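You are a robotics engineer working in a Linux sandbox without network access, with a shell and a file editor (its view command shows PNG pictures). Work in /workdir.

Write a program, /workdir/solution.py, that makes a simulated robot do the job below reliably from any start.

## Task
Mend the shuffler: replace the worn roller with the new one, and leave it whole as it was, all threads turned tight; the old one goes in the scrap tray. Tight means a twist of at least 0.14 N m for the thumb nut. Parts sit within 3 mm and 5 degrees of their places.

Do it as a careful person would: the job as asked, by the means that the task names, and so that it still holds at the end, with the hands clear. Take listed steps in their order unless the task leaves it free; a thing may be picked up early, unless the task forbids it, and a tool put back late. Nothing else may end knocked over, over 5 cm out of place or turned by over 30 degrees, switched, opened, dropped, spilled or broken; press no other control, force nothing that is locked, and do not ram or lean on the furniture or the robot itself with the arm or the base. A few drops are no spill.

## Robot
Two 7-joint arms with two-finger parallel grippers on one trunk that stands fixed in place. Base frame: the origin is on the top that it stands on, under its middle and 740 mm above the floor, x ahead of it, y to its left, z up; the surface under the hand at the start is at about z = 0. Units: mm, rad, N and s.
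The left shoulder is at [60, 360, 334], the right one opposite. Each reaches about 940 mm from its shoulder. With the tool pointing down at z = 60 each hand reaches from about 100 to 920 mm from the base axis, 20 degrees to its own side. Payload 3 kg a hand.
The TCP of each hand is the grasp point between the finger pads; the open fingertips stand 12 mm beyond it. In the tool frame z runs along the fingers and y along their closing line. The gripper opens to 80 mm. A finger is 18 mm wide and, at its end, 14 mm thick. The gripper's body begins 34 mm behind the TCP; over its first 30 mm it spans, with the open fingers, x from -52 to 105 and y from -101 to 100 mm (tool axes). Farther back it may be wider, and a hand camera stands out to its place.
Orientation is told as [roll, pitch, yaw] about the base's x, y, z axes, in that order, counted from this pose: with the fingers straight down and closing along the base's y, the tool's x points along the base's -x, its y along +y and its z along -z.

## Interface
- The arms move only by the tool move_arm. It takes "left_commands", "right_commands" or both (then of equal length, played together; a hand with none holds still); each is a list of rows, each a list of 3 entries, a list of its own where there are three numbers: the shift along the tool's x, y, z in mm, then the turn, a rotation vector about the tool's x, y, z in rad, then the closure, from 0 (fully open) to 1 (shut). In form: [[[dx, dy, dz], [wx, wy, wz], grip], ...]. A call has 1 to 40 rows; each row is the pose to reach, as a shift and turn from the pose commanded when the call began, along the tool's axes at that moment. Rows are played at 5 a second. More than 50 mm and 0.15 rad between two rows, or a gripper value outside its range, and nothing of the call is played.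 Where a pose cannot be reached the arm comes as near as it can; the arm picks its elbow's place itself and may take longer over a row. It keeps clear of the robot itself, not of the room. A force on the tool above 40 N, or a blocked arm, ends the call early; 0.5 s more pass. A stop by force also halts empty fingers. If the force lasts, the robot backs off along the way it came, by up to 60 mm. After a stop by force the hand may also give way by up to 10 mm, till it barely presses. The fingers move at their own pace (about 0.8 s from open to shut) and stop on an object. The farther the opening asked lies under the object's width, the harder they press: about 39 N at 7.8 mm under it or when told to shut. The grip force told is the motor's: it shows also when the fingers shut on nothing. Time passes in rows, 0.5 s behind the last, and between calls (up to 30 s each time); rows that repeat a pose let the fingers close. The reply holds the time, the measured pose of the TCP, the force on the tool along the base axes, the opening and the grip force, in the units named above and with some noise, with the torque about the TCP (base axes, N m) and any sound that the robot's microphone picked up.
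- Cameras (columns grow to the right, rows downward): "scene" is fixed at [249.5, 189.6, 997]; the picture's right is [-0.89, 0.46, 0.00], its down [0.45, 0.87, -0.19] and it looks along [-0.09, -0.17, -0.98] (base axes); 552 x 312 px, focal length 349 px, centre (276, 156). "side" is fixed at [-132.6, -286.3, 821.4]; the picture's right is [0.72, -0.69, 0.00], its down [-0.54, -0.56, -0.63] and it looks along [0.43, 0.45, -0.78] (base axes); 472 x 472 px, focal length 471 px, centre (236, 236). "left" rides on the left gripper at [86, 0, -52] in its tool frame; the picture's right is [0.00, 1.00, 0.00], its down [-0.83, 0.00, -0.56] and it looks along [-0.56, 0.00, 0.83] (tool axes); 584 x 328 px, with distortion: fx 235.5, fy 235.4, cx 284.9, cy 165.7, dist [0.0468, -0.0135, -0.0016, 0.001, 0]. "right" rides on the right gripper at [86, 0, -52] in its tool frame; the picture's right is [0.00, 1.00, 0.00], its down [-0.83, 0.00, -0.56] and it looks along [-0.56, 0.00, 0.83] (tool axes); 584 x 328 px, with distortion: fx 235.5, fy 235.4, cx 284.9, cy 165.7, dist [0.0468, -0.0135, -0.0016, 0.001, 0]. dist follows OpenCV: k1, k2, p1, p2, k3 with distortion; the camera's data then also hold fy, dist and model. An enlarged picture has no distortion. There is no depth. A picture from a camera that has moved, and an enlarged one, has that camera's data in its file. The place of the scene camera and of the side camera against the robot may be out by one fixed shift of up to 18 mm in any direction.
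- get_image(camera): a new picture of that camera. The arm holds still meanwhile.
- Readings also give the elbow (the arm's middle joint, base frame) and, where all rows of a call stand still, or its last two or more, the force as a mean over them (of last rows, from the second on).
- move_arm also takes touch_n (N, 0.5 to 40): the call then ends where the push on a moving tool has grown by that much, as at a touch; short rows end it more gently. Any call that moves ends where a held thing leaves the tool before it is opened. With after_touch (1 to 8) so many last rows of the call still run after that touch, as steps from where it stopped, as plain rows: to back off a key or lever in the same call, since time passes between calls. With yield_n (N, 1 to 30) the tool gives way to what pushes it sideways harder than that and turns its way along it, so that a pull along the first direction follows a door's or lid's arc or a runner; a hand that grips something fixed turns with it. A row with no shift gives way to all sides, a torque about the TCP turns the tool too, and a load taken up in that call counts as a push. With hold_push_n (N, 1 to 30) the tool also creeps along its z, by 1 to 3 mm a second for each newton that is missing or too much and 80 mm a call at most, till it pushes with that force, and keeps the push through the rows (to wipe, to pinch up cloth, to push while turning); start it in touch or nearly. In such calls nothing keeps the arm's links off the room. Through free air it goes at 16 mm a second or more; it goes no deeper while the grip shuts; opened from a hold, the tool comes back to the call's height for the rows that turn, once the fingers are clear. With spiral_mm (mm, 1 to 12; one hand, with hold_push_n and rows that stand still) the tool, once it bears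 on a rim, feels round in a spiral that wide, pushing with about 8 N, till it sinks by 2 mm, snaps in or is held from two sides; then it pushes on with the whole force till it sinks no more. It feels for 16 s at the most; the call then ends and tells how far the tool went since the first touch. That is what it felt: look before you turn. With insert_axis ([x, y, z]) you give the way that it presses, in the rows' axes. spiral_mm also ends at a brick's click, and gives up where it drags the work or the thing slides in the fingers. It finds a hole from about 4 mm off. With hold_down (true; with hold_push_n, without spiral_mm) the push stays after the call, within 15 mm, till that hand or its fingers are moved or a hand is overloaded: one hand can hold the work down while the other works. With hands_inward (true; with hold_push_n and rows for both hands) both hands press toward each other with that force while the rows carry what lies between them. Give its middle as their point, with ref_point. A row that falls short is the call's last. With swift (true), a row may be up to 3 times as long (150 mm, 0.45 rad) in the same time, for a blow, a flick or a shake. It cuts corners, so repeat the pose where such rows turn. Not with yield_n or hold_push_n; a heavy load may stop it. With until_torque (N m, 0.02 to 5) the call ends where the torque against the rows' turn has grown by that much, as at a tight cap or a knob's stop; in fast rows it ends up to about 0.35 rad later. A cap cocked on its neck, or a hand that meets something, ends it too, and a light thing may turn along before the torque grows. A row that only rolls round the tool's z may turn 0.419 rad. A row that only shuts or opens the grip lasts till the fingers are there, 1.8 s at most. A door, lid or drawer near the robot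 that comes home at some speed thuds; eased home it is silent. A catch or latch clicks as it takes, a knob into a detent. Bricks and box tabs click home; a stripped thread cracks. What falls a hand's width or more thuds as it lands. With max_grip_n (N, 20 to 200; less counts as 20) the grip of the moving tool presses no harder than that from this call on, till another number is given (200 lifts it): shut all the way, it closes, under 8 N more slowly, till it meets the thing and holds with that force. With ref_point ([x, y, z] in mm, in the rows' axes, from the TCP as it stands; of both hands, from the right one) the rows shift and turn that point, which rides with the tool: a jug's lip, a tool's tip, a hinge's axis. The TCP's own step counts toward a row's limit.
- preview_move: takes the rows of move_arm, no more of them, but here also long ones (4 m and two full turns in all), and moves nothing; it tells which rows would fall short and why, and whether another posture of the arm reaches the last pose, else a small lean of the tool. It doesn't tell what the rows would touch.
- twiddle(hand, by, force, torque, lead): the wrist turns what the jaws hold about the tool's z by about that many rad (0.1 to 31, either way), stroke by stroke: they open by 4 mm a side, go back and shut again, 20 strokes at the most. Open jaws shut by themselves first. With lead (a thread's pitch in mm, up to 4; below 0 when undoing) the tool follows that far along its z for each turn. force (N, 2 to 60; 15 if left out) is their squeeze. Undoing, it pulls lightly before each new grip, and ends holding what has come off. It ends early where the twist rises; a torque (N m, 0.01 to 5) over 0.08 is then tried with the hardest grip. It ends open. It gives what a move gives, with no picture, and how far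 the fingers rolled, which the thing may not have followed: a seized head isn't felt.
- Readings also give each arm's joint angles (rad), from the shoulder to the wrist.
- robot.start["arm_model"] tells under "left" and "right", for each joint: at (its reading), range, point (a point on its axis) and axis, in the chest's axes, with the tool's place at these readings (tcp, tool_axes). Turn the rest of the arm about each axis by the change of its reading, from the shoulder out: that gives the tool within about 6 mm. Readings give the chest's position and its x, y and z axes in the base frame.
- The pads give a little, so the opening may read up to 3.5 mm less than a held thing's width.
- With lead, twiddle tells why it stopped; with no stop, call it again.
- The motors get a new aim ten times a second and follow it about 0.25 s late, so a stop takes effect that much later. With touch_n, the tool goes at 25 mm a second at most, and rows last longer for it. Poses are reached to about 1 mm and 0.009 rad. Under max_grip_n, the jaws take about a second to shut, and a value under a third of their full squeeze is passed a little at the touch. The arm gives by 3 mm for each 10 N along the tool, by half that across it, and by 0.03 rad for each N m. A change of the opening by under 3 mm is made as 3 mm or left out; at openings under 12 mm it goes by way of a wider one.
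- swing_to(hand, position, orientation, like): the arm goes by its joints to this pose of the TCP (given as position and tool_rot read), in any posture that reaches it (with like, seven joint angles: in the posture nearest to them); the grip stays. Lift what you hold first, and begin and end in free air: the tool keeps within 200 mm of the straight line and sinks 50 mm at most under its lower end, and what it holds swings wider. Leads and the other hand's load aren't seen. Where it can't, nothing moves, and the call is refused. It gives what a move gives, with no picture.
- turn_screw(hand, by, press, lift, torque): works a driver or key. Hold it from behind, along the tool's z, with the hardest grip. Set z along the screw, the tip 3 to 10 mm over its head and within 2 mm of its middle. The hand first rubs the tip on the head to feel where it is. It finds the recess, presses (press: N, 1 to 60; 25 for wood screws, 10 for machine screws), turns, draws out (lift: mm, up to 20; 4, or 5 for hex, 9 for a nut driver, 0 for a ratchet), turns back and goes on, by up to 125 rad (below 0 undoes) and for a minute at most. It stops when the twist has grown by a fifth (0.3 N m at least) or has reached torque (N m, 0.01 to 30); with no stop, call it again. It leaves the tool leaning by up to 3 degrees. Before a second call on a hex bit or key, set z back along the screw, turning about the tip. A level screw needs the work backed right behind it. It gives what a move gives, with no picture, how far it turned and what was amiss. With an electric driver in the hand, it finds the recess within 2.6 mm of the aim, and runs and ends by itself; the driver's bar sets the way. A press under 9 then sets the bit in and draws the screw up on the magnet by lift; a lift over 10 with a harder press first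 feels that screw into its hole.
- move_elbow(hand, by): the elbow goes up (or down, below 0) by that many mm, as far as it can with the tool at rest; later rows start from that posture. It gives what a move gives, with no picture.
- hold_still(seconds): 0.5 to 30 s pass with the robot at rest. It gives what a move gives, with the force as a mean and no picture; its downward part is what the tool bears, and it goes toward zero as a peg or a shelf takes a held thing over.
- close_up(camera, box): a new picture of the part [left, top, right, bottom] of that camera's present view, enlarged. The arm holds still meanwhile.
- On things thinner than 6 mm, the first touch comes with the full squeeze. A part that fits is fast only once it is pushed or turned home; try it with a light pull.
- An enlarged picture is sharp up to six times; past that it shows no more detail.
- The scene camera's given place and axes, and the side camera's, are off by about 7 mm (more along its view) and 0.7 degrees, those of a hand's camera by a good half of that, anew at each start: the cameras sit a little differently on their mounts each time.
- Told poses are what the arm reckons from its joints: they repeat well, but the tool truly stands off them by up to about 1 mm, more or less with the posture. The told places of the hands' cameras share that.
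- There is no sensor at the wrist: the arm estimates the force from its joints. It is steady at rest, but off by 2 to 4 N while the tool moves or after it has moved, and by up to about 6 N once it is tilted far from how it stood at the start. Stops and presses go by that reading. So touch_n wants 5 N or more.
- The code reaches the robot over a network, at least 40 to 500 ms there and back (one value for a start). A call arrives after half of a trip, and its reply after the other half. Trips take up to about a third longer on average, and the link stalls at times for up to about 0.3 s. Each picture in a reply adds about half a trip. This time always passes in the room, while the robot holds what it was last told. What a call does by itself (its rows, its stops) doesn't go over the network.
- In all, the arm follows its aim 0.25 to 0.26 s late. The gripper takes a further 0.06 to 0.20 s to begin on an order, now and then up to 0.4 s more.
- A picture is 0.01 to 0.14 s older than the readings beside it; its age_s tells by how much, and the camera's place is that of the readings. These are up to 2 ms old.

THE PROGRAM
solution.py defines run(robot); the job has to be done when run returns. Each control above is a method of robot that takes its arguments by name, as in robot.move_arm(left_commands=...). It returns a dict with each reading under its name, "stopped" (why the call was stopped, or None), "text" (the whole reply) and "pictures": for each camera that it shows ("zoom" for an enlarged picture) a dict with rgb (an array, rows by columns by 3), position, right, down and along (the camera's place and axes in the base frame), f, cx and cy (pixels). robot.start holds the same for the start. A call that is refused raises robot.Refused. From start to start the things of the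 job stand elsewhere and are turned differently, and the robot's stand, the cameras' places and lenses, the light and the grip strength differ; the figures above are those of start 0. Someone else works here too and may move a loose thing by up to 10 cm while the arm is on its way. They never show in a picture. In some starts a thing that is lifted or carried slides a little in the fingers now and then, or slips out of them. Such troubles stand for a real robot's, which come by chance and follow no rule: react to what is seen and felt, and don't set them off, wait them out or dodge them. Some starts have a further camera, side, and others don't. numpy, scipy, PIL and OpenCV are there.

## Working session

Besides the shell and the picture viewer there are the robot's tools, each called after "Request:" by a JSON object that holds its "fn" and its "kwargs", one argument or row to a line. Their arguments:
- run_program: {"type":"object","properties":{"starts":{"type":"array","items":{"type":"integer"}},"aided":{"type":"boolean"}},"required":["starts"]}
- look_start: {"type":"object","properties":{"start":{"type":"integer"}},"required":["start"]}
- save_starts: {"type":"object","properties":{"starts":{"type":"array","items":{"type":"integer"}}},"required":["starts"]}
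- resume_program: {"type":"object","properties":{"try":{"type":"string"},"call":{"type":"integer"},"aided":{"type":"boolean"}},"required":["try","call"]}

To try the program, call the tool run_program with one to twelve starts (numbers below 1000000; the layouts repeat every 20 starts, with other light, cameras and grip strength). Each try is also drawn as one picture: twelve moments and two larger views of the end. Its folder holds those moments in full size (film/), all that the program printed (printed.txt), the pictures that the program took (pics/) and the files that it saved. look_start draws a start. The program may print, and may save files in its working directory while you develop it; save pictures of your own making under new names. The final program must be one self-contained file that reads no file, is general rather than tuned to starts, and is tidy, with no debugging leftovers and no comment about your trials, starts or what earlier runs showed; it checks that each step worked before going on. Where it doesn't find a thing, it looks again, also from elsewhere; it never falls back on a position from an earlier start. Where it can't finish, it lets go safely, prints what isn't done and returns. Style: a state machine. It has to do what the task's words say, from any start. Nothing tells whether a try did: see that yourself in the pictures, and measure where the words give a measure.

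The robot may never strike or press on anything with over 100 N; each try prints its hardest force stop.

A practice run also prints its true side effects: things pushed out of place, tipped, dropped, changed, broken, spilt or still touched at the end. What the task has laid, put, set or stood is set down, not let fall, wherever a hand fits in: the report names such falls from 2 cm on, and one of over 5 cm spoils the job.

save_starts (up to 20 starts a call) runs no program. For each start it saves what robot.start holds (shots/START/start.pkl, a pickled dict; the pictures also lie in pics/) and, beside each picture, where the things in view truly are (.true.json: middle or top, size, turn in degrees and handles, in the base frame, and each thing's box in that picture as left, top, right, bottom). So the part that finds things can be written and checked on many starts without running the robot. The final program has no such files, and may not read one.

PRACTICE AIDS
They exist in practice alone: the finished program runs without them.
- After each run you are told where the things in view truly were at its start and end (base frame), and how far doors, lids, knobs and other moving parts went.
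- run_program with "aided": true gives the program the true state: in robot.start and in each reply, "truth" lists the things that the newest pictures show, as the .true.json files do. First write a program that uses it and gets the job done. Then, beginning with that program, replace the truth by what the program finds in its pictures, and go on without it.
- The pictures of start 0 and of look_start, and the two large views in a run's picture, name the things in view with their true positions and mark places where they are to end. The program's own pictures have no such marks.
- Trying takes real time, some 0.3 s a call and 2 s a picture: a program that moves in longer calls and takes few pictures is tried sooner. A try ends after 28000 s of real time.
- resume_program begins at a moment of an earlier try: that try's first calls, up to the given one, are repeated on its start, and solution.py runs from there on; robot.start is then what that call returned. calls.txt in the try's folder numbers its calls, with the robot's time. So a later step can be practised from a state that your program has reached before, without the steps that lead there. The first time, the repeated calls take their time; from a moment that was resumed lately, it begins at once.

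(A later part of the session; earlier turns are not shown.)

```bash
cd /workdir; cat src/b_vision.py; cat dev.py; cat mk.sh
```

```text
# ---------------------------------------------------------------- pictures

# hue (degrees): middle, full half-width, outer half-width; saturation: none below, full from
TINTS = {"red": (358, 10, 18, 0.22, 0.42), "orange": (27, 7, 12, 0.58, 0.72), "brass": (44, 8, 14, 0.28, 0.45),
         "blue": (215, 20, 35, 0.25, 0.45), "green": (140, 25, 45, 0.22, 0.42),
         "cream": (45, 20, 35, 0.06, 0.11), "drab": (30, 18, 35, 0.06, 0.11)}
# saturation: full up to, none from
PALE = {"cream": (0.28, 0.36), "drab": (0.34, 0.45)}
VIVID = set(TINTS) - set(PALE)


def ramp(value, low, high):
    return np.clip((value - low) / (high - low), 0, 1)


def without_glare(rgb):
    """Brass that mirrors a lamp turns pale yellow, with its red and green clipped; give it its colour back."""
    red, green, blue = np.moveaxis(rgb, 2, 0)
    glare = ramp(green, 0.72, 0.8) * ramp(green - blue - np.maximum(red - green, 0), 0.06, 0.1)
    return rgb + glare[..., None] * (red[..., None] * np.float32([1, 0.85, 0.42]) - rgb)


class Picture:
    """An undistorted picture with its camera. The mount corrects the camera's told pose; the screens are the
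    parts that stand before it, as (solids, pose)."""

    def __init__(self, raw, gains, mount=np.eye(4), screens=()):
        self.screens = list(screens)
        self.told = np.eye(4)
        axes = np.array([raw["right"], raw["down"], raw["along"]], float).T
        self.told[:3, :3] = Rotation.from_matrix(axes).as_matrix()
        self.told[:3, 3] = raw["position"]
        self.camera = self.told @ mount
        self.f, self.centre = raw["f"], np.array([raw["cx"], raw["cy"]]) - 0.5
        self.rgb = without_glare(cv2.GaussianBlur(np.float32(raw["rgb"]) / 255, (0, 0), 0.8)) * np.float32(gains)
        self.size = np.array(self.rgb.shape[1::-1])
        self.hsv = cv2.cvtColor(self.rgb, cv2.COLOR_RGB2HSV)
        self.tints = {}

    @property
    def eye(self):
        return self.camera[:3, 3]

    def tint(self, colour):
        """How much each pixel has this colour, from 0 to 1."""
        if colour not in self.tints:
            hue, saturation, value = np.moveaxis(self.hsv, 2, 0)
            middle, full, outer, low, high = TINTS[colour]
            share = ramp(np.abs((hue - middle + 180) % 360 - 180), outer, full) * ramp(saturation, low, high)
            if colour in PALE:
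                share *= 1 - ramp(saturation, *PALE[colour])
            self.tints[colour] = (share * ramp(value, 0.04, 0.08)).astype(np.float32)
        return self.tints[colour]

    def patch(self, colour, points, radius):
        """How much of this colour there is on rings of this radius round the points."""
        pixels, depth = self.project(points)
        ring = np.array([(np.cos(angle), np.sin(angle)) for angle in np.arange(8) * np.pi / 4])
        probes = pixels[:, None] + ring * (radius * self.f / depth)[:, None, None]
        columns, rows = np.moveaxis(np.clip(probes.round(), 0, self.size - 1).astype(int), 2, 0)
        return (self.tint(colour)[rows, columns] * self.shows(probes)).mean(axis=1)

    def project(self, points):
        seen = apply(inverse(self.camera), points)
        depth = np.maximum(seen[..., 2], 1e-3)
        return self.centre + self.f * seen[..., :2] / depth[..., None], depth

    def sights(self, pixels):
        """Rays in the camera's axes, of depth 1."""
        return np.c_[(pixels - self.centre) / self.f, np.ones(len(pixels))]

    def rays(self, pixels):
        return self.sights(pixels) @ self.camera[:3, :3].T

    def planes(self, pixels, normals):
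        """Normals (camera axes) of the planes through the camera and edges with these pixel normals."""
        return unit(np.c_[normals, -(self.sights(pixels)[:, :2] * normals).sum(axis=1)])

    def on_level(self, pixels, z):
        rays = self.rays(pixels)
        return self.eye + rays * ((z - self.eye[2]) / np.minimum(rays[:, 2], -1e-3))[:, None]

    def shows(self, pixels, margin=0):
        return np.all((pixels >= margin) & (pixels <= self.size - 1 - margin), axis=-1)


def white_balance(picture):
    """Gains that make the grey table neutral."""
    spots = np.array([(x, y, 0) for x in range(130, 420, 6) for y in range(-300, 400, 6)])
    pixels = picture.project(spots)[0]
    rgb = sample(picture.rgb, pixels[picture.shows(pixels)][None])[0] + 1e-3
    shares = rgb / rgb.mean(axis=1, keepdims=True)
    grey = np.median(shares, axis=0)
    for band in (0.1, 0.05, 0.03):
        near = np.abs(shares - grey).max(axis=1) < band
        if near.any():
            grey = np.median(shares[near], axis=0)
    return 1 / grey


def sample(image, pixels):
    pixels = pixels.astype(np.float32)
    return cv2.remap(image, pixels[..., 0], pixels[..., 1], cv2.INTER_LINEAR, borderMode=cv2.BORDER_REPLICATE)


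# ---------------------------------------------------------------- measuring a part by its edges

SIDE_PX = 3.0
# The backgrounds against which the colours that have no tint stand out.
CONTRASTS = {"black": ("table", "green"), "steel": ("black", "drab", "red", "green", "blue")}
# Brass mirrors these colours, but always with less blue; it is told from them by this channel over the blue one.
MIRRORED = {"green": 0, "red": 1}


def expected_edges(picture, solids, T, others, step):
    """Where the part should show a change of colour: points, outward normals (pixels) and both colours."""
    points, tangents, owners = [], [], []
    for solid in solids:
        if solid.colour != "plain":
            frame = T @ solid.frame
            on, along = solid.outline(apply(inverse(frame), picture.eye), step)
            points.append(apply(frame, on))
            tangents.append(along @ frame[:3, :3].T)
            owners += [solid] * len(on)
    points, tangents, owners = np.vstack(points), np.vstack(tangents), np.array(owners)
    pixels, depth = picture.project(points)
    run = picture.project(points + 0.1 * tangents)[0] - pixels
    keep = picture.shows(pixels, 2 * SIDE_PX) & (depth > 20) & (length(run) * depth / picture.f > 0.03)
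    points, pixels, depth, owners = points[keep], pixels[keep], depth[keep], owners[keep]
    normals = unit(run[keep] @ np.array([[0, 1], [-1, 0]]))
    offsets = np.array([-1.5 * SIDE_PX, -0.3, 0.3, 1.5 * SIDE_PX])
    rays = picture.rays((pixels + offsets[:, None, None] * normals).reshape(-1, 2))
    reach, hits = cast([(solids, T), *others, *picture.screens], picture.eye, rays)
    reach, colours, hits = reach.reshape(4, -1), colours_of(hits).reshape(4, -1), hits.reshape(4, -1)
    flip = hits[2] == owners
    reach, colours, hits = (np.where(flip, rows[::-1], rows) for rows in (reach, colours, hits))
    normals[flip] *= -1
    keep = ((hits[1] == owners) & (colours[0] == colours[1]) & (colours[2] != colours[1])
            & (colours[3] != colours[1]) & (reach[2] > depth - 1.5))
    keep &= np.array([inner in TINTS or (outer == further and outer in CONTRASTS.get(inner, ()))
                      for _, inner, outer, further in colours.T], bool)
    points, normals, owners = points[keep], normals[keep], owners[keep]
    outward = picture.planes(pixels[keep], normals) @ picture.camera[:3, :3].T
    for solid in solids:
        own = owners == solid
        points[own] -= outward[own] * solid.inset(outward[own] @ (T @ solid.frame)[:3, :3])[:, None]
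    return points, normals, colours[1][keep], colours[2][keep]


def edge_marks(picture, solids, T, others, reach, step):
    """Seek each expected edge within reach (mm). A mark is a point of the part, the normal of the plane
    through the camera and the edge found (camera axes), and a weight that is 0 where none was found."""
    points, normals, inner, outer = expected_edges(picture, solids, T, others, step)
    if not len(points):
        return np.zeros((0, 3)), np.zeros((0, 3)), np.zeros(0)
    pixels, depth = picture.project(points)
    span = np.maximum(reach * picture.f / depth, 2.0)
    side = int(2 * SIDE_PX)
    offsets = np.arange(-int(2 * span.max()) - side, int(2 * span.max()) + side + 1) / 2
    probes = pixels[:, None] + offsets[None, :, None] * normals[:, None]
    rgb = sample(picture.rgb, probes)
    light = rgb.mean(axis=2) + 0.04
    change = length(np.gradient(rgb, axis=1))
    likeness = np.zeros((len(points), len(offsets) - 2 * side))
    for colour, beyond in set(zip(inner, outer)):
        rows = (inner == colour) & (outer == beyond)
        if colour == "brass" and beyond in MIRRORED:
            channels = np.log(rgb[rows] + 0.01)
            level = 1.5 * (channels[..., MIRRORED[beyond]] - channels[..., 2])
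            change[rows] = np.abs(np.gradient(level, axis=1))
        elif beyond in VIVID and (colour not in TINTS or colour == "drab"):
            level = -sample(picture.tint(beyond), probes[rows])
        elif colour in TINTS:
            level = sample(picture.tint(colour), probes[rows])
        else:
            level = np.log(light[rows]) * (2.5 if colour == "steel" else -2.5)
        likeness[rows] = np.clip(level[:, :-2 * side] - level[:, 2 * side:], 0, 1)
    offsets, change = offsets[side:-side], change[:, side:-side]
    peaks = (change >= np.roll(change, 1, axis=1)) & (change >= np.roll(change, -1, axis=1))
    score = peaks * likeness * np.sqrt(change) * (1 - 0.4 * np.abs(offsets) / span[:, None])
    score[np.abs(offsets) > span[:, None]] = 0
    best = score[:, 1:-1].argmax(axis=1) + 1
    rows = np.arange(len(best))
    before, at, after = (change[rows, best + k] for k in (-1, 0, 1))
    fine = np.clip(0.25 * (before - after) / np.minimum(before - 2 * at + after, -1e-9), -0.25, 0.25)
    planes = picture.planes(pixels + (offsets[best] + fine)[:, None] * normals, normals)
    weights = (score[rows, best] > 0) * ramp(likeness[rows, best], 0.2, 0.6)
    return apply(inverse(T), points), planes, weights


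FLAT = np.array([20, 20, 0.5, 0.002, 0.002, 0.5])
LOOSE = np.array([5, 5, 5, 0.12, 0.12, 0.12])
MOUNT_SPREAD = np.array([3.5, 3.5, 5.5, 0.005, 0.005, 0.005])
# How far edges are sought in the rounds of a fit: first near, then ever farther afield.
WIDENING = ((2, 1, 1), (6, 4, 2, 1, 1), (15, 10, 6, 4, 2, 1, 1))


def fit(pictures, solids, guess, spread, others, reaches, mount=None):
    """Refine a part's pose; spread tells how far it may stray along and about each of its axes.
    With a mount given, the camera's mount is refined too. Gives the pose, the share of the expected
    edges that were found in place, and the mount."""
    T, share = guess, 0.0
    step = np.clip(sum(solid.half.sum() for solid in solids) / 150, 1.0, 2.5)
    firmness = 1 / np.r_[spread, MOUNT_SPREAD if mount is not None else np.full(6, 1e-6)] ** 2
    for reach in reaches:
        marks = [edge_marks(picture, solids, T, others, reach, step) for picture in pictures]
        weights = np.concatenate([mark[2] for mark in marks])
        if weights.sum() < 10:
            return T, 0.0, mount
        for _ in range(4):
            misses, slopes = [], []
            for picture, (points, planes, _) in zip(pictures, marks):
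                view = inverse(picture.camera) @ T
                seen, normals = apply(view, points), planes @ view[:3, :3]
                misses.append((seen * planes).sum(axis=1))
                slopes.append(np.c_[normals, np.cross(points, normals), -planes, -np.cross(seen, planes)])
            misses, slopes = np.concatenate(misses), np.vstack(slopes)
            trust = weights / (1 + (misses / (0.3 * reach)) ** 2) ** 2
            trust *= min(1, 60 * len(pictures) / trust.sum()) / 0.3 ** 2
            strayed = np.r_[twist_of(inverse(guess) @ T), np.zeros(6) if mount is None else twist_of(mount)]
            move = -np.linalg.solve(slopes.T @ (slopes * trust[:, None]) + np.diag(firmness),
                                    slopes.T @ (trust * misses) + firmness * strayed)
            T = T @ pose(move[:3], move[3:6])
            if mount is not None:
                mount = mount @ pose(move[6:9], move[9:])
                for picture in pictures:
                    picture.camera = picture.told @ mount
        share = np.mean((weights > 0.3) & (np.abs(misses) < 0.7 * reach))
    return T, share, mount


def best(trials, enough=np.inf):
    """The best of some (pose, score) trials, or the first that is good enough. Near ties go to the earlier."""
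    winner = (None, -np.inf)
    for trial in trials:
        if trial[1] > winner[1] + 0.02:
            winner = trial
        if winner[1] >= enough:
            break
    return winner


# ---------------------------------------------------------------- finding a part by its colours

def on_table(points):
    return (points[:, 0] > 40) & (points[:, 0] < 760) & (np.abs(points[:, 1]) < 580)


def search(pictures, solids, key, others=(), level=0.0, yaws=np.arange(24) * np.pi / 12):
    """The flat pose at which the part's colours best match the pictures, and the match from 0 to 1.
    The key colour tells where to try; pixels that show one of the other parts are passed over."""
    size = np.ptp(edge_points(solids, 10), axis=0)[:2].max()
    points, colours = top_view(placed(solids, pose(level * Z)), size / 18, 0.15 * size)
    tints = [colour for colour in TINTS if np.sum(colours == colour) >= 4]
    tinted, rim = points[np.isin(colours, tints)], ~np.isin(colours, tints)
    points[rim, 2] = tinted[length(points[rim, None, :2] - tinted[:, :2]).argmin(axis=1), 2]
    anchor = points[colours == key].mean(axis=0)
    cell = 0.15 * np.ptp(points[colours == key], axis=0)[:2].min()

    seeds = []
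    for picture in pictures:
        pixels = np.argwhere(picture.tint(key)[::2, ::2] > 0.5)[:, ::-1] * 2.0
        pixels = pixels[::len(pixels) // 5000 + 1]
        pixels = pixels[np.isinf(cast([*others, *picture.screens], picture.eye, picture.rays(pixels))[0])]
        seeds.append(picture.on_level(pixels, anchor[2]))
    seeds = np.vstack(seeds)
    cells = np.unique(np.round(seeds[on_table(seeds), :2] / cell), axis=0) * cell
    if not len(cells):
        return None, 0.0

    def match(trials):
        cos, sin = np.cos(trials[:, 2:]), np.sin(trials[:, 2:])
        dx, dy = (points - anchor)[:, :2].T
        world = np.stack([trials[:, :1] + cos * dx - sin * dy, trials[:, 1:2] + sin * dx + cos * dy,
                          points[:, 2] + 0 * cos], axis=-1)
        views = [(picture, picture.project(world)[0]) for picture in pictures]
        shown, total = sum(picture.shows(seen) for picture, seen in views), 0
        for colour in tints:
            tint = sum(sample(picture.tint(colour), seen) * picture.shows(seen) for picture, seen in views)
            own = colours == colour
            total += tint[:, own].sum(axis=1) / np.maximum(shown[:, own].sum(axis=1), 0.7 * own.sum())
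            total -= tint[:, ~own].sum(axis=1) / np.maximum(shown[:, ~own].sum(axis=1), 1)
        return total / len(tints)

    cells = cells[::len(cells) // 1000 + 1]
    trials = [np.c_[cells, np.full(len(cells), yaw)] for yaw in yaws]
    scores, trials = np.concatenate([match(batch) for batch in trials]), np.vstack(trials)
    moves = np.array(list(itertools.product((0, -1, 1), repeat=3))) * (cell, cell, np.pi / 16)
    peaks = []
    for trial in trials[np.argsort(-scores)[:12]]:
        for scale in (1, 1, 0.5, 0.5, 0.25, 0.25, 0.12, 0.06):
            scores = match(trial + scale * moves)
            trial = trial + scale * moves[scores.argmax()]
        peaks.append((scores.max(), *trial))
    score, x, y, yaw = max(peaks)
    return upright(x, y, level, yaw) @ pose((-anchor[0], -anchor[1], 0)), score


# ================================================================ development only
import time as _time, pickle as _pickle, sys as _sys, traceback as _tb
np.set_printoptions(precision=2, suppress=True, linewidth=220)
_log = open('log.txt', 'w', buffering=1)
_state = dict(n=0, t=0, truth={})
def log(*a): print('%7.1f' % _state['t'], *a, file=_log)
def _show(T): return np.r_[T[:3, 3], np.degrees(Rotation.from_matrix(T[:3, :3]).as_euler('xyz'))].round(1)
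class _Robot:
    def __init__(s, r): s._r = r; s.start = r.start; s.Refused = r.Refused; s.count = 0
    def __getattr__(s, name):
        f = getattr(s._r, name)
        def g(**kw):
            s.count += 1
            if name == 'move_arm' and _state.get('drop') is not None and 'right_commands' in kw:
                rows = kw['right_commands']; k = _state['drop']
                if k < len(rows):
                    _state['drop'] = None
                    rows = [[a, b, c if i < k else max(0, 1 - (_state['w'] + 9) / 80)] for i, (a, b, c) in enumerate(rows[:k + 3])]
                    f(right_commands=rows + rows[-1:]); o = f(right_commands=[[[0, 0, 0], [0, 0, 0], 1]] * 2)
                    o['stopped'] = 'the held thing left the tool'; _state['t'] = o['t']
                    log('!! INJECTED DROP at', o['right_position'], 'row', k); return o
                _state['drop'] -= len(rows)
            o = f(**kw); _state['t'] = o.get('t', _state['t'])
            short = {k: (len(v) if k.endswith('commands') else v) for k, v in kw.items()}
            if name == 'preview_move':
                if 'fall short' in o['text']: log('   preview', o['text'][:170].replace('\n', ' '))
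                return o
            if name == 'close_up':
                _state['raw'] = o['pictures']['zoom']
                if o.get('truth'):
                    now = ['%s %s %d/%s' % (t['name'], [int(v) for v in t.get('centre', t.get('top'))], t['yaw'], t.get('tilt')) for t in o['truth']]
                    fresh = [t for t in now if t not in _state['truth']]
                    for t in fresh: _state['truth'][t] = 1
                    if fresh: log('      truth', '; '.join(fresh))
                return o
            if name == 'twiddle' and not _state.get('tw'): _state['tw'] = log('keys', [k for k in o if not k.startswith(('left', 'right'))]) or 1
            extra = ' | '.join(l for l in o['text'].split('chest axes')[-1].split('\n')[1:] if not l.startswith(('head pan', 'stops so far')))
            if name != 'hold_still' or extra:
                log('   #%d' % s.count, name, short, '->', o['right_position'], o['right_tool_rot'], 'F', o['right_ft_force'], 'w', o['right_grip_width'], o['right_gripper_force'], 'q56', [round(v, 1) for v in o['right_joint angles'][4:6]], ('>> ' + extra[:400]) if extra else '', ('STOP ' + o['stopped'][:60]) if o['stopped'] else '')
            return o
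        return g
def _overlay(pic, solids, T, others):
    sc = 1.5
    im = cv2.resize((np.clip(pic.rgb, 0, 1) ** .8 * 255).astype('u1')[..., ::-1], None, fx=sc, fy=sc, interpolation=cv2.INTER_CUBIC).copy()
    P, N, w = edge_marks(pic, solids, T, others, 1.0, 1.5)
    if len(P):
        m = (apply(inverse(pic.camera) @ T, P) * N).sum(1)
        for a, ww, mm in zip(pic.project(apply(T, P))[0], w, m):
            c = (255, 0, 255) if ww < .3 else (0, 255, 0) if abs(mm) < .3 else (0, 255, 255) if abs(mm) < .7 else (255, 128, 0)
            cv2.circle(im, tuple(int(x) for x in np.round(((a + .5) * sc - .5) * 8)), 8, c, -1, cv2.LINE_AA, 3)
    return im
_fit = fit
def fit(pictures, solids, guess, spread, others, reaches, mount=None):
    t0 = _time.process_time()
    T, share, m = _fit(pictures, solids, guess, spread, others, reaches, mount)
    _state['n'] += 1; n = _state['n']
    fr = _sys._getframe(1); who = None
    while fr and (fr.f_code.co_name in ('fit_thing', 'refit', '<genexpr>', 'best')): fr = fr.f_back
    who = fr.f_locals.get('thing'); who = who.name if who else '?'
    if fr.f_code.co_name == 'trial':
        _state.setdefault('tr', []).append('%.2f' % share); _state['hp'] = pictures[0]; _state['hs'] = (solids, guess, others)
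        return T, share, m
    if fr.f_code.co_name == 'tumbled':
        _state.setdefault('tum', []).append('%.2f' % share); _state['pics'] = pictures
        return T, share, m
    log(' fit%03d' % n, who, fr.f_code.co_name, 'pics', len(pictures), 'share %.2f' % share, _show(T), 'd', (twist_of(inverse(guess) @ T) * [1, 1, 1, 57.3, 57.3, 57.3]).round(2), '' if m is None else 'mount %s' % (twist_of(m) * [1, 1, 1, 57.3, 57.3, 57.3]), '%.1fs' % (_time.process_time() - t0))
    if len(pictures) == 1 or mount is not None:
        cv2.imwrite('fit%03d.jpg' % n, _overlay(pictures[-1], solids, T, others), [cv2.IMWRITE_JPEG_QUALITY, 85])
        if share < 0.55 or spread is IN_HAND:
            p = pictures[-1]
            _pickle.dump(dict(raw=p.raw, gains=p.gains, camera=p.camera, guess=guess, T=T, spread=spread, reaches=reaches,
                              solids=[(type(s).__name__, vars(s)) for s in solids],
                              others=[([(type(s).__name__, vars(s)) for s in so], U) for so, U in others]), open('fit%03d.pkl' % n, 'wb'))
    return T, share, m
_init = Picture.__init__
def _pinit(self, raw, gains, *a):
    _init(self, raw, gains, *a); self.raw, self.gains = raw, gains
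Picture.__init__ = _pinit
_search = search
def search(pictures, solids, key, *a, **k):
    t0 = _time.process_time()
    T, score = _search(pictures, solids, key, *a, **k)
    log(' search', key, '%.2f' % score, None if T is None else _show(T), '%.1fs' % (_time.process_time() - t0))
    return T, score
def _wrap(name):
    f = getattr(Job, name)
    def g(self, *a, **k):
        log('==', name.upper(), *[x.name for x in a if isinstance(x, Thing)])
        try:
            r = f(self, *a, **k)
        except Exception as e:
            log('!!', name, repr(e)); raise
        if isinstance(r, Grip): log('   grip', _show(r.tool @ TOOL_DOWN), r.opening, twist_of(r.turn)[3:])
        return r
    setattr(Job, name, g)
for _n in [s.name.lower() for s in State if s is not State.DONE] + ['reach_round', 'lay', 'seat', 'find', 'locate', 'drag']: _wrap(_n)
_feel = Handler.feel
def _feel2(self, goal, *a, **k):
    log('   feel from err', (self.arm.stance - goal).round(3)); r = _feel(self, goal, *a, **k); log('   feel end err', (self.arm.stance - goal).round(3)); return r
Handler.feel = _feel2
_locate = Job.locate
def _locate2(self, thing):
    _state['tum'] = []
    try: _locate(self, thing)
    finally:
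        log('   located', thing.name, _show(thing.place), thing.level, 'centre', apply(thing.place, (thing.cloud.max(0) + thing.cloud.min(0)) / 2).round(1), 'tilt %d' % np.degrees(np.arccos(np.clip(thing.place[2, 2], -1, 1))), ' '.join(_state['tum']))
        for p in _state.pop('pics', []):
            _state['n'] += 1
            cv2.imwrite('fit%03d.jpg' % _state['n'], _overlay(p, thing.solids, thing.place, self.parts([thing])), [cv2.IMWRITE_JPEG_QUALITY, 85])
        log('   overlays up to', _state['n'])
Job.locate = _locate2
_ch = Handler.check_hold
def _ch2(self):
    _state['tr'] = []; t = self.held; before = t.local
    _ch(self); _state['n'] += 1; n = _state['n']
    log(' hold%03d' % n, t.name, 'kept' if t.local is before else 'd %s' % (twist_of(t.local @ inverse(before)) * [1, 1, 1, 57.3, 57.3, 57.3]).round(1), 'centre', apply(t.place, (t.cloud.max(0) + t.cloud.min(0)) / 2).round(1), 'tilt %d' % np.degrees(np.arccos(np.clip(t.place[2, 2], -1, 1))), ' '.join(_state['tr'][:14]), len(_state['tr']))
    cv2.imwrite('fit%03d.jpg' % n, _overlay(_state['hp'], t.solids, t.place, self.parts()), [cv2.IMWRITE_JPEG_QUALITY, 85])
Handler.check_hold = _ch2
import os as _os, re as _re
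_START = int((_re.findall(r'start(\d+)', _os.getcwd()) or [0])[0]); log('cwd', _os.getcwd())
_rng = np.random.default_rng(_START); _dropped = set()
_visit = Mover.visit
def _visit2(self, options):
    who = _sys._getframe(1).f_code.co_name
    if (100000 <= _START < 300000 or (400000 <= _START < 500000 and self.held is not self.feeder)) and self.held and who == 'carry':
        key = (id(self.held), _sys._getframe(2).f_code.co_name)
        if key not in _dropped:
            _dropped.add(key)
            if _rng.random() < (0.6 if _START < 200000 else 1 if _START < 300000 else 0.5):
                go = self.go
                def go2(path, **k):
                    if _rng.random() < 0.35: path = [raised(p, _rng.uniform(20, 60)) for p in path[:-1]] + path[-1:]
                    n = len(between([self.arm.stance] + list(path), 45, .14))
                    _state['drop'], _state['w'] = int(_rng.integers(0, max(1, n - 1))), self.held_width
                    return go(path, **k)
                self.go = go2
                try: return _visit(self, options)
                finally: del self.go; _state['drop'] = None
    return _visit(self, options)
Mover.visit = _visit2
_lift = Handler.lift
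def _lift2(self, *a):
    if 300000 <= _START < 400000:
        fr = _sys._getframe(1)
        while fr.f_code.co_name.upper() not in State.__members__: fr = fr.f_back
        key = (id(self.held), fr.f_code.co_name)
        if key not in _dropped:
            _dropped.add(key)
            if _rng.random() < 0.8: _state['drop'], _state['w'] = int(_rng.integers(2, 6)), self.held_width
    try: return _lift(self, *a)
    finally: _state['drop'] = None
Handler.lift = _lift2
if 200000 <= _START < 300000:
    def _unscrew(self):
        nut = self.nuts[_START // 20 % 2]
        log('== DROP TEST round', _state.get('round', 0))
        if self.stands_aside(nut):
            print('stands after round', _state.get('round', 0))
            _state['round'] = _state.get('round', 0) + 1
            if _state['round'] > 3: return State.DONE
            _dropped.discard((id(nut), 'seat'))
            pictures = self.measure(self.shuffler); self.take(nut, self.nut_grips(nut))
            tip = shifted(NUT_SEATS[_START // 20 % 2], THREAD_LENGTH * Z)
            self.seat(self.shuffler, pictures, [tip @ pose(turn=turn * Z) for turn in TWELFTHS], LEAD_IN)
        if nut.carrier is self.shuffler: self.turn_off(nut)
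        elif not self.held: self.take(nut, self.nut_grips(nut))
        self.set_up(nut)
    Job.unscrew = _unscrew
if 500000 <= _START < 600000:
    def _unscrew(self):
        isnut = _START // 20 % 2; self.new.seat = SLOTS[1]
        thing = self.nuts[_START // 40 % 2] if isnut else self.new
        grips = lambda: self.nut_grips(thing) if isnut else ROLLER_GRIPS
        log('== DROP TEST round', _state.get('round', 0))
        if not _state.get('down'):
            if _state.get('round', 0) >= 3: return State.DONE
            if thing.carrier is self.shuffler: self.turn_off(thing)
            elif not self.held: self.take(thing, grips())
            kind = (_state.get('round', 0) + _START // 80) % 3
            spot = [(_rng.uniform(85, 135), _rng.uniform(-45, 45), 95), (_rng.uniform(-40, 40), _rng.choice([-1, 1]) * _rng.uniform(78, 88), 60), (_rng.uniform(80, 135), _rng.uniform(-45, 45), 95)][kind]
            p = apply(self.shuffler.place, spot)
            self.visit(([s], None) for dz in (0, 20, 40, 60) for s in [self.arm.stance_for(tool_at(np.r_[p + dz * Z, 0, 0, y])) for y in _rng.permutation(TWELFTHS)] if s is not None and self.clearance(self.obstacles(), 4)(s))
            self.arm.open_to(self.held_width + 9); self.arm.open_to(0)
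            log('!! INJECTED DROP at', self.arm.stance[:3].round(1).tolist(), np.round(spot))
            _state['down'] = 1; _state['round'] = _state.get('round', 0) + 1
            self.check_load()
        if not self.held: self.take(thing, grips())
        self.set_up(thing) if isnut else self.lay_aside()
        _state['down'] = 0; print('freed in round', _state['round'], 'at', round(_state['t']))
    Job.unscrew = _unscrew
def run(robot):
    try:
        Job(_Robot(robot)).run()
    except Exception:
        log(_tb.format_exc()); print(_tb.format_exc()[-600:])
#!/bin/bash
cd /workdir; cat src/*.py > final.py; python3 -m pyflakes final.py 2>/dev/null
if [ "$1" = final ]; then cp final.py solution.py; else cat final.py dev.py $1 > solution.py; fi
python3 -c "import ast;ast.parse(open('solution.py').read())"; wc -l final.py
```

```bash
cd /workdir; ls runs/055_start1051 runs/055_start1051/film; head -30 runs/055_start1051/printed.txt; cat runs/055_start1051/calls.txt | head -150
```

```text
runs/055_start1051:
calls.txt
film
film.png
pics
printed.txt
solution.py

runs/055_start1051/film:
00_0s.png
01_21s.png
02_43s.png
03_68s.png
04_91s.png
05_187s.png
06_220s.png
07_258s.png
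08_306s.png
09_385s.png
10_453s.png
11_508s.png
While taking off the thumb nuts: the arm stopped on its way: stopped in row 2 (right hand): the force on the tool passed its limit at 52 N (the readings are from after the stop); the commanded pose is now the measured one.
While seeing how things stand: the arm stopped on its way: stopped in row 4 (right hand): the force on the tool passed its limit at 51 N (the readings are from after the stop); the commanded pose is now the measured one.
While seeing how things stand: the thumb nut slipped out of the fingers.
solution.py:1095: RuntimeWarning: invalid value encountered in divide
  scores = votes / np.maximum(voters, min(len(pictures), 1.6))
numpy/linalg/_linalg.py:2431: RuntimeWarning: invalid value encountered in det
  r = _umath_linalg.det(a, signature=signature)
While seeing how things stand: SVD did not converge.
While seeing how things stand: SVD did not converge.
While seeing how things stand: SVD did not converge.
While seeing how things stand: SVD did not converge.
While seeing how things stand: SVD did not converge.
While seeing how things stand: SVD did not converge.
While seeing how things stand: SVD did not converge.
While seeing how things stand: SVD did not converge.
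While seeing how things stand: SVD did not converge.
While seeing how things stand: SVD did not converge.
While seeing how things stand: SVD did not converge.
While seeing how things stand: SVD did not converge.
While seeing how things stand: SVD did not converge.
While seeing how things stand: SVD did not converge.
Not done: taking off the thumb nuts; taking off the card feeder; putting the worn roller in the scrap tray; fitting the new roller; putting the card feeder back; screwing the thumb nuts tight; checking the work.
1 6.5 s move_arm
2 8.8 s move_arm
3 9.2 s preview_move
4 13.3 s move_arm
5 14.8 s hold_still
6 15.2 s close_up
7 16.9 s hold_still
8 17.3 s close_up
9 18.0 s preview_move
10 20.9 s move_arm
11 22.3 s hold_still
12 22.7 s close_up
13 23.8 s preview_move
14 27.7 s move_arm
15 29.1 s hold_still
16 29.5 s close_up
17 31.7 s preview_move
18 35.9 s move_arm
19 37.3 s hold_still
20 37.7 s close_up
21 38.6 s preview_move
22 42.9 s move_arm
23 44.3 s hold_still
24 44.8 s close_up
25 45.7 s preview_move
26 50.6 s move_arm
27 53.9 s move_arm
28 55.5 s hold_still
29 55.9 s close_up
30 56.8 s preview_move
31 60.2 s move_arm
32 61.7 s hold_still
33 62.1 s close_up
34 64.3 s preview_move
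35 67.7 s move_arm
36 69.1 s hold_still
37 69.5 s close_up
38 70.3 s preview_move
39 75.7 s move_arm
40 80.3 s move_arm
41 81.8 s hold_still
42 82.2 s close_up
43 84.4 s move_arm
44 84.9 s preview_move
45 90.6 s move_arm
46 92.1 s hold_still
47 92.5 s close_up
48 95.2 s move_arm
49 97.1 s move_arm
50 160.2 s twiddle
51 161.5 s move_arm
52 162.9 s move_arm
53 186.7 s twiddle
54 188.2 s move_arm
55 189.7 s move_arm
56 191.2 s move_arm
57 191.7 s preview_move
58 194.6 s move_arm
59 196.0 s hold_still
60 196.4 s close_up
61 197.6 s preview_move
62 199.4 s move_arm
63 199.8 s preview_move
64 201.1 s move_arm
65 202.6 s hold_still
66 203.0 s close_up
67 204.2 s preview_move
68 206.3 s move_arm
69 207.8 s hold_still
70 208.3 s close_up
71 210.4 s hold_still
72 210.9 s close_up
73 211.9 s preview_move
74 214.1 s move_arm
75 214.4 s preview_move
76 216.6 s move_arm
77 218.3 s move_arm
78 219.8 s hold_still
79 220.2 s close_up
80 221.4 s preview_move
81 223.5 s move_arm
82 225.0 s hold_still
83 225.4 s close_up
84 227.4 s hold_still
85 227.8 s close_up
86 228.7 s preview_move
87 230.8 s move_arm
88 232.3 s hold_still
89 232.7 s close_up
90 233.7 s preview_move
91 235.4 s move_arm
92 236.8 s hold_still
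93 237.3 s close_up
94 238.1 s preview_move
95 243.7 s move_arm
96 245.1 s hold_still
97 245.5 s close_up
98 247.8 s move_elbow
99 250.8 s preview_move
100 252.2 s move_arm
101 253.4 s move_arm
102 254.9 s hold_still
103 255.2 s close_up
104 256.1 s preview_move
105 258.4 s move_arm
106 259.9 s hold_still
107 260.4 s close_up
108 261.1 s preview_move
109 265.1 s move_arm
110 266.6 s hold_still
111 266.9 s close_up
112 268.3 s preview_move
113 269.7 s move_arm
114 271.0 s move_arm
115 272.4 s hold_still
116 272.9 s close_up
117 273.6 s preview_move
118 275.7 s move_arm
119 277.1 s hold_still
120 277.6 s close_up
121 279.0 s preview_move
122 283.4 s move_arm
123 284.9 s hold_still
124 285.4 s close_up
125 286.3 s preview_move
126 287.6 s move_arm
127 289.0 s move_arm
128 290.5 s hold_still
129 290.9 s close_up
130 291.7 s preview_move
131 293.9 s move_arm
132 295.3 s hold_still
133 295.8 s close_up
134 296.6 s preview_move
135 301.6 s move_arm
136 305.9 s move_arm
137 307.4 s hold_still
138 307.9 s close_up
139 309.3 s preview_move
140 310.7 s move_arm
141 312.1 s move_arm
142 313.6 s hold_still
143 314.0 s close_up
144 315.2 s preview_move
145 317.9 s move_arm
146 319.3 s hold_still
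147 319.8 s close_up
148 320.6 s preview_move
149 326.1 s move_arm
150 329.4 s move_arm
```

```bash
cd /workdir; sed -n 150,260p runs/055_start1051/calls.txt | paste - - - - 
```

```text
150 329.4 s move_arm	151 330.9 s hold_still	152 331.3 s close_up	153 333.9 s move_elbow
154 334.5 s preview_move	155 335.8 s move_arm	156 337.3 s move_arm	157 338.7 s hold_still
158 339.1 s close_up	159 340.4 s preview_move	160 342.6 s move_arm	161 344.0 s hold_still
162 344.5 s close_up	163 345.3 s preview_move	164 349.2 s move_arm	165 350.7 s hold_still
166 351.2 s close_up	167 352.2 s preview_move	168 353.5 s move_arm	169 354.8 s move_arm
170 356.2 s hold_still	171 356.7 s close_up	172 357.4 s preview_move	173 359.5 s move_arm
174 361.0 s hold_still	175 361.5 s close_up	176 362.7 s preview_move	177 367.1 s move_arm
178 368.6 s hold_still	179 369.0 s close_up	180 370.0 s preview_move	181 371.3 s move_arm
182 372.6 s move_arm	183 374.0 s hold_still	184 374.5 s close_up	185 375.3 s preview_move
186 377.5 s move_arm	187 378.9 s hold_still	188 379.3 s close_up	189 380.1 s preview_move
190 385.0 s move_arm	191 389.3 s move_arm	192 390.7 s hold_still	193 391.1 s close_up
194 392.1 s preview_move	195 393.4 s move_arm	196 394.8 s move_arm	197 396.2 s hold_still
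198 396.6 s close_up	199 398.0 s preview_move	200 401.4 s move_arm	201 402.9 s hold_still
202 403.4 s close_up	203 404.2 s preview_move	204 408.2 s move_arm	205 409.6 s hold_still
206 410.0 s close_up	207 411.0 s preview_move	208 412.4 s move_arm	209 413.7 s move_arm
210 415.4 s hold_still	211 415.9 s close_up	212 416.7 s preview_move	213 418.8 s move_arm
214 420.1 s hold_still	215 420.6 s close_up	216 421.8 s preview_move	217 426.1 s move_arm
218 427.6 s hold_still	219 428.0 s close_up	220 428.9 s preview_move	221 430.2 s move_arm
222 431.5 s move_arm	223 432.9 s hold_still	224 433.4 s close_up	225 434.6 s preview_move
226 436.8 s move_arm	227 438.1 s hold_still	228 438.5 s close_up	229 441.6 s move_elbow
230 442.2 s preview_move	231 446.5 s move_arm	232 448.0 s hold_still	233 448.4 s close_up
234 449.4 s preview_move	235 450.7 s move_arm	236 452.0 s move_arm	237 453.5 s hold_still
238 454.0 s close_up	239 455.2 s preview_move	240 457.9 s move_arm	241 459.3 s hold_still
242 459.7 s close_up	243 460.6 s preview_move	244 464.6 s move_arm	245 466.0 s hold_still
246 466.4 s close_up	247 467.8 s preview_move	248 469.1 s move_arm	249 470.4 s move_arm
250 471.8 s hold_still	251 472.3 s close_up	252 473.7 s preview_move	253 475.8 s move_arm
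254 477.3 s hold_still	255 477.7 s close_up	256 478.5 s preview_move	257 482.4 s move_arm
258 483.9 s hold_still	259 484.3 s close_up	260 485.5 s preview_move	
```

View /workdir/runs/055_start1051/film.png

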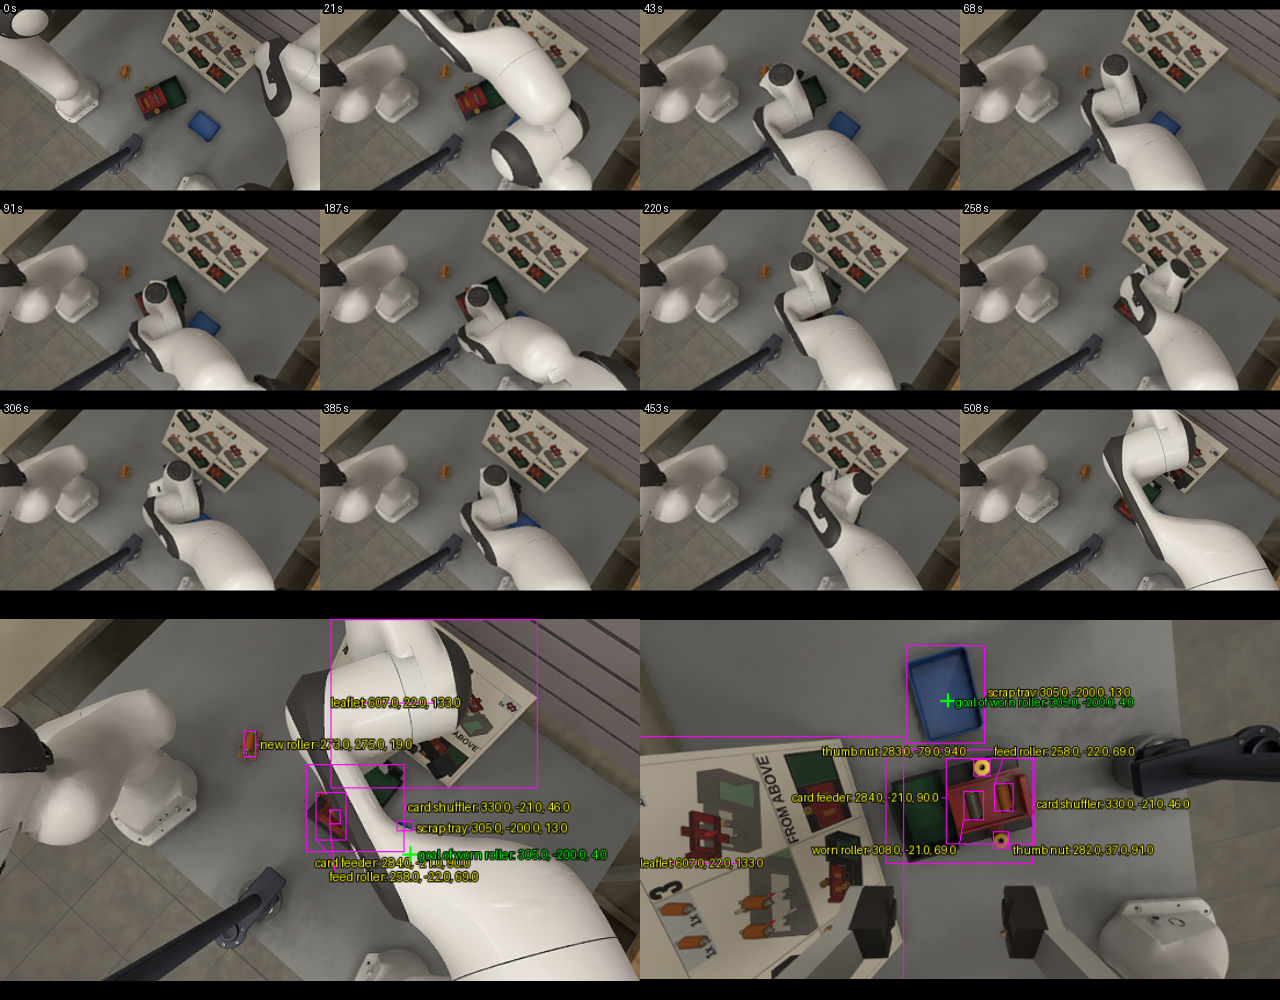

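```bash
cd /workdir; cp solution.py final_055.py; cat > x_print.py <<'E'
def run(robot):
    print(robot.start["text"])
    for t in robot.start.get("truth", []): print(t["name"], t.get("centre", t.get("top")), t["yaw"], t.get("tilt"))
E
cp x_print.py solution.py
```

```text
(no output)
```

Request:
{"fn": "resume_program", "kwargs": {
  "try": "055_start1051",
  "call": 50,
  "aided": true
}}

```text
start 1051: the program ran to its end; ended at 160 s after 0 calls; force stops 0; side effects: none; picture: runs/056_start1051/film.png
truly, at the start (base frame, mm): card shuffler middle [277.0, 42.0, 46.0], turned -26.0 degrees; card feeder middle [236.0, 62.0, 90.0], turned -26.0 degrees; feed roller middle [213.0, 73.0, 69.0], turned -26.0 degrees; new roller middle [273.0, 275.0, 19.0], turned -62.0 degrees; thumb nut middle [210.0, 11.0, 91.0], turned -26.0 degrees; thumb nut middle [260.0, 115.0, 91.0], turned -26.0 degrees; worn roller middle [258.0, 52.0, 69.0], turned -26.0 degrees; scrap tray top [305.0, -200.0, 4.0], turned -90.0 degrees; leaflet middle [607.0, 22.0, 133.0], turned -92.0 degrees; scrap tray middle [305.0, -200.0, 13.0], turned -90.0 degrees
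truly, at the end (base frame, mm): card shuffler middle [276.0, 38.0, 46.0], turned -25.0 degrees; card feeder middle [235.0, 58.0, 90.0], turned -25.0 degrees; feed roller middle [211.0, 68.0, 69.0], turned -25.0 degrees; new roller middle [273.0, 275.0, 19.0], turned -62.0 degrees; thumb nut middle [209.0, 5.0, 94.0], turned 170.0 degrees; thumb nut middle [258.0, 111.0, 91.0], turned -25.0 degrees; worn roller middle [257.0, 47.0, 69.0], turned -25.0 degrees; scrap tray top [305.0, -200.0, 4.0], turned -90.0 degrees; scrap tray middle [305.0, -200.0, 13.0], turned -90.0 degrees; roller rest middle [273.0, 276.0, 11.0], turned -62.0 degrees; leaflet middle [607.0, 22.0, 133.0], turned -92.0 degrees
t: 160.2
left_position: [-139.8, 710.0, 400.3]
left_tool_rot: [0.004, 0.0, 2.098]
left_ft_force: [0.9, -0.8, -0.3]
left_mean force: [0.88, -0.81, -0.3]
left_torque: [0.19, 0.21, 0.08]
left_grip_width: 79.9
left_gripper_force: 0.0
left_joint angles: [-1.108, -0.733, -0.778, 2.354, -0.503, 1.386, 0.459]
left_elbow: [-67.1, 235.1, 608.1]
right_position: [209.5, 4.6, 104.9]
right_tool_rot: [0.002, -0.012, -0.951]
right_ft_force: [-0.2, 1.2, 0.7]
right_mean force: [-0.24, 1.04, 0.7]
right_torque: [-0.23, 0.05, -0.1]
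right_grip_width: 34.8
right_gripper_force: 0.1
right_joint angles: [-0.246, 0.295, 1.293, 2.698, -0.707, 0.464, -3.644]
right_elbow: [188.9, -311.0, 630.1]
chest position: [0.1, -0.1, 334.0]
chest axes: [[1.0, 0.0, 0.0], [0.0, 1.0, 0.0], [0.0, 0.0, 1.0]]
fingers rolled: -15.708
strokes: 6
card shuffler [276.0, 38.0, 46.0] -25.0 0
card feeder [235.0, 58.0, 90.0] -25.0 0
feed roller [211.0, 68.0, 69.0] -25.0 11
new roller [273.0, 275.0, 19.0] -62.0 11
thumb nut [209.0, 5.0, 94.0] 170.0 0
thumb nut [258.0, 111.0, 91.0] -25.0 0
worn roller [257.0, 47.0, 69.0] -25.0 11
scrap tray [305.0, -200.0, 4.0] -90.0 None
scrap tray [305.0, -200.0, 13.0] -90.0 0
roller rest [273.0, 276.0, 11.0] -62.0 0
leaflet [607.0, 22.0, 133.0] -92.0 0
```

Request:
{"fn": "resume_program", "kwargs": {
  "try": "055_start1051",
  "call": 53,
  "aided": true
}}

```text
start 1051: the program ran to its end; ended at 187 s after 0 calls; force stops 1, the hardest at 51 N; side effects: cs nut0 is still touched; picture: runs/057_start1051/film.png
truly, at the start (base frame, mm): card shuffler middle [277.0, 42.0, 46.0], turned -26.0 degrees; card feeder middle [236.0, 62.0, 90.0], turned -26.0 degrees; feed roller middle [213.0, 73.0, 69.0], turned -26.0 degrees; new roller middle [273.0, 275.0, 19.0], turned -62.0 degrees; thumb nut middle [210.0, 11.0, 91.0], turned -26.0 degrees; thumb nut middle [260.0, 115.0, 91.0], turned -26.0 degrees; worn roller middle [258.0, 52.0, 69.0], turned -26.0 degrees; scrap tray top [305.0, -200.0, 4.0], turned -90.0 degrees; leaflet middle [607.0, 22.0, 133.0], turned -92.0 degrees; scrap tray middle [305.0, -200.0, 13.0], turned -90.0 degrees
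truly, at the end (base frame, mm): card shuffler middle [276.0, 36.0, 46.0], turned -24.0 degrees; card feeder middle [234.0, 55.0, 90.0], turned -24.0 degrees; feed roller middle [211.0, 65.0, 69.0], turned -24.0 degrees; new roller middle [273.0, 275.0, 19.0], turned -62.0 degrees; thumb nut middle [210.0, 2.0, 94.0], turned -9.0 degrees; thumb nut middle [257.0, 108.0, 91.0], turned -24.0 degrees; worn roller middle [257.0, 45.0, 69.0], turned -24.0 degrees; scrap tray top [305.0, -200.0, 4.0], turned -90.0 degrees; scrap tray middle [305.0, -200.0, 13.0], turned -90.0 degrees; roller rest middle [273.0, 276.0, 11.0], turned -62.0 degrees; leaflet middle [607.0, 22.0, 133.0], turned -92.0 degrees
t: 186.7
left_position: [-139.9, 710.0, 400.3]
left_tool_rot: [0.004, 0.0, 2.098]
left_ft_force: [0.4, -0.6, -0.3]
left_torque: [0.12, 0.13, 0.06]
left_grip_width: 79.9
left_gripper_force: 0.0
left_joint angles: [-1.108, -0.733, -0.778, 2.354, -0.503, 1.386, 0.459]
left_elbow: [-67.2, 235.1, 608.0]
right_position: [209.8, 2.2, 106.3]
right_tool_rot: [0.001, 0.0, 2.201]
right_ft_force: [-0.3, 0.7, -0.9]
right_torque: [0.11, -0.12, -0.18]
right_grip_width: 20.6
right_gripper_force: 34.1
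right_joint angles: [0.229, 0.072, 0.915, 2.749, -0.164, 0.354, -0.906]
right_elbow: [116.0, -280.1, 645.8]
chest position: [0.1, -0.1, 334.0]
chest axes: [[1.0, 0.0, 0.0], [0.0, 1.0, 0.0], [0.0, 0.0, 1.0]]
stops so far: 1, the hardest at 51 N
stopped: the force on the tool passed its limit at 51 N (the readings are from after the stop); the commanded pose is now the measured one
fingers rolled: -3.142
strokes: 2
card shuffler [276.0, 36.0, 46.0] -24.0 0
card feeder [234.0, 55.0, 90.0] -24.0 0
feed roller [211.0, 65.0, 69.0] -24.0 11
new roller [273.0, 275.0, 19.0] -62.0 11
thumb nut [210.0, 2.0, 94.0] -9.0 0
thumb nut [257.0, 108.0, 91.0] -24.0 0
worn roller [257.0, 45.0, 69.0] -24.0 11
scrap tray [305.0, -200.0, 4.0] -90.0 None
scrap tray [305.0, -200.0, 13.0] -90.0 0
roller rest [273.0, 276.0, 11.0] -62.0 0
leaflet [607.0, 22.0, 133.0] -92.0 0
```

Request:
{"fn": "resume_program", "kwargs": {
  "try": "055_start1051",
  "call": 55,
  "aided": true
}}

```text
start 1051: the program ran to its end; ended at 190 s after 0 calls; force stops 1, the hardest at 51 N; side effects: cs nut0 is still touched; picture: runs/058_start1051/film.png
truly, at the start (base frame, mm): card shuffler middle [277.0, 42.0, 46.0], turned -26.0 degrees; card feeder middle [236.0, 62.0, 90.0], turned -26.0 degrees; feed roller middle [213.0, 73.0, 69.0], turned -26.0 degrees; new roller middle [273.0, 275.0, 19.0], turned -62.0 degrees; thumb nut middle [210.0, 11.0, 91.0], turned -26.0 degrees; thumb nut middle [260.0, 115.0, 91.0], turned -26.0 degrees; worn roller middle [258.0, 52.0, 69.0], turned -26.0 degrees; scrap tray top [305.0, -200.0, 4.0], turned -90.0 degrees; leaflet middle [607.0, 22.0, 133.0], turned -92.0 degrees; scrap tray middle [305.0, -200.0, 13.0], turned -90.0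 degrees
truly, at the end (base frame, mm): card shuffler middle [275.0, 34.0, 46.0], turned -24.0 degrees; card feeder middle [233.0, 53.0, 90.0], turned -24.0 degrees; feed roller middle [209.0, 63.0, 69.0], turned -24.0 degrees; new roller middle [273.0, 275.0, 19.0], turned -62.0 degrees; thumb nut middle [209.0, 0.0, 94.0], turned -9.0 degrees; thumb nut middle [255.0, 106.0, 91.0], turned -24.0 degrees; worn roller middle [255.0, 43.0, 69.0], turned -24.0 degrees; scrap tray top [305.0, -200.0, 4.0], turned -90.0 degrees; scrap tray middle [305.0, -200.0, 13.0], turned -90.0 degrees; roller rest middle [273.0, 276.0, 11.0], turned -62.0 degrees; leaflet middle [607.0, 22.0, 133.0], turned -92.0 degrees
t: 189.7
left_position: [-139.9, 710.0, 400.3]
left_tool_rot: [0.004, 0.0, 2.098]
left_ft_force: [0.0, -0.5, -1.7]
left_torque: [0.11, 0.07, 0.04]
left_grip_width: 79.9
left_gripper_force: 0.0
left_joint angles: [-1.108, -0.733, -0.778, 2.354, -0.503, 1.386, 0.459]
left_elbow: [-67.2, 235.1, 608.0]
right_position: [208.5, 0.7, 106.6]
right_tool_rot: [0.003, 0.003, 2.201]
right_ft_force: [-2.5, -4.4, -2.1]
right_torque: [-0.01, -0.08, 0.06]
right_grip_width: 20.6
right_gripper_force: 43.5
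right_joint angles: [0.223, 0.065, 0.923, 2.752, -0.15, 0.358, -0.915]
right_elbow: [114.0, -280.1, 645.8]
right joints allow a turn about the tool's z of: [2.967, -3.316]
chest position: [0.1, -0.1, 334.0]
chest axes: [[1.0, 0.0, 0.0001], [0.0, 1.0, 0.0], [-0.0001, 0.0, 1.0]]
stops so far: 1, the hardest at 51 N
stopped in row 3 (right hand): the force on the tool changed by as much as was asked; the commanded pose now lies on the row's line, as far along as the tool got
card shuffler [275.0, 34.0, 46.0] -24.0 0
card feeder [233.0, 53.0, 90.0] -24.0 0
feed roller [209.0, 63.0, 69.0] -24.0 11
new roller [273.0, 275.0, 19.0] -62.0 11
thumb nut [209.0, 0.0, 94.0] -9.0 0
thumb nut [255.0, 106.0, 91.0] -24.0 0
worn roller [255.0, 43.0, 69.0] -24.0 11
scrap tray [305.0, -200.0, 4.0] -90.0 None
scrap tray [305.0, -200.0, 13.0] -90.0 0
roller rest [273.0, 276.0, 11.0] -62.0 0
leaflet [607.0, 22.0, 133.0] -92.0 0
```

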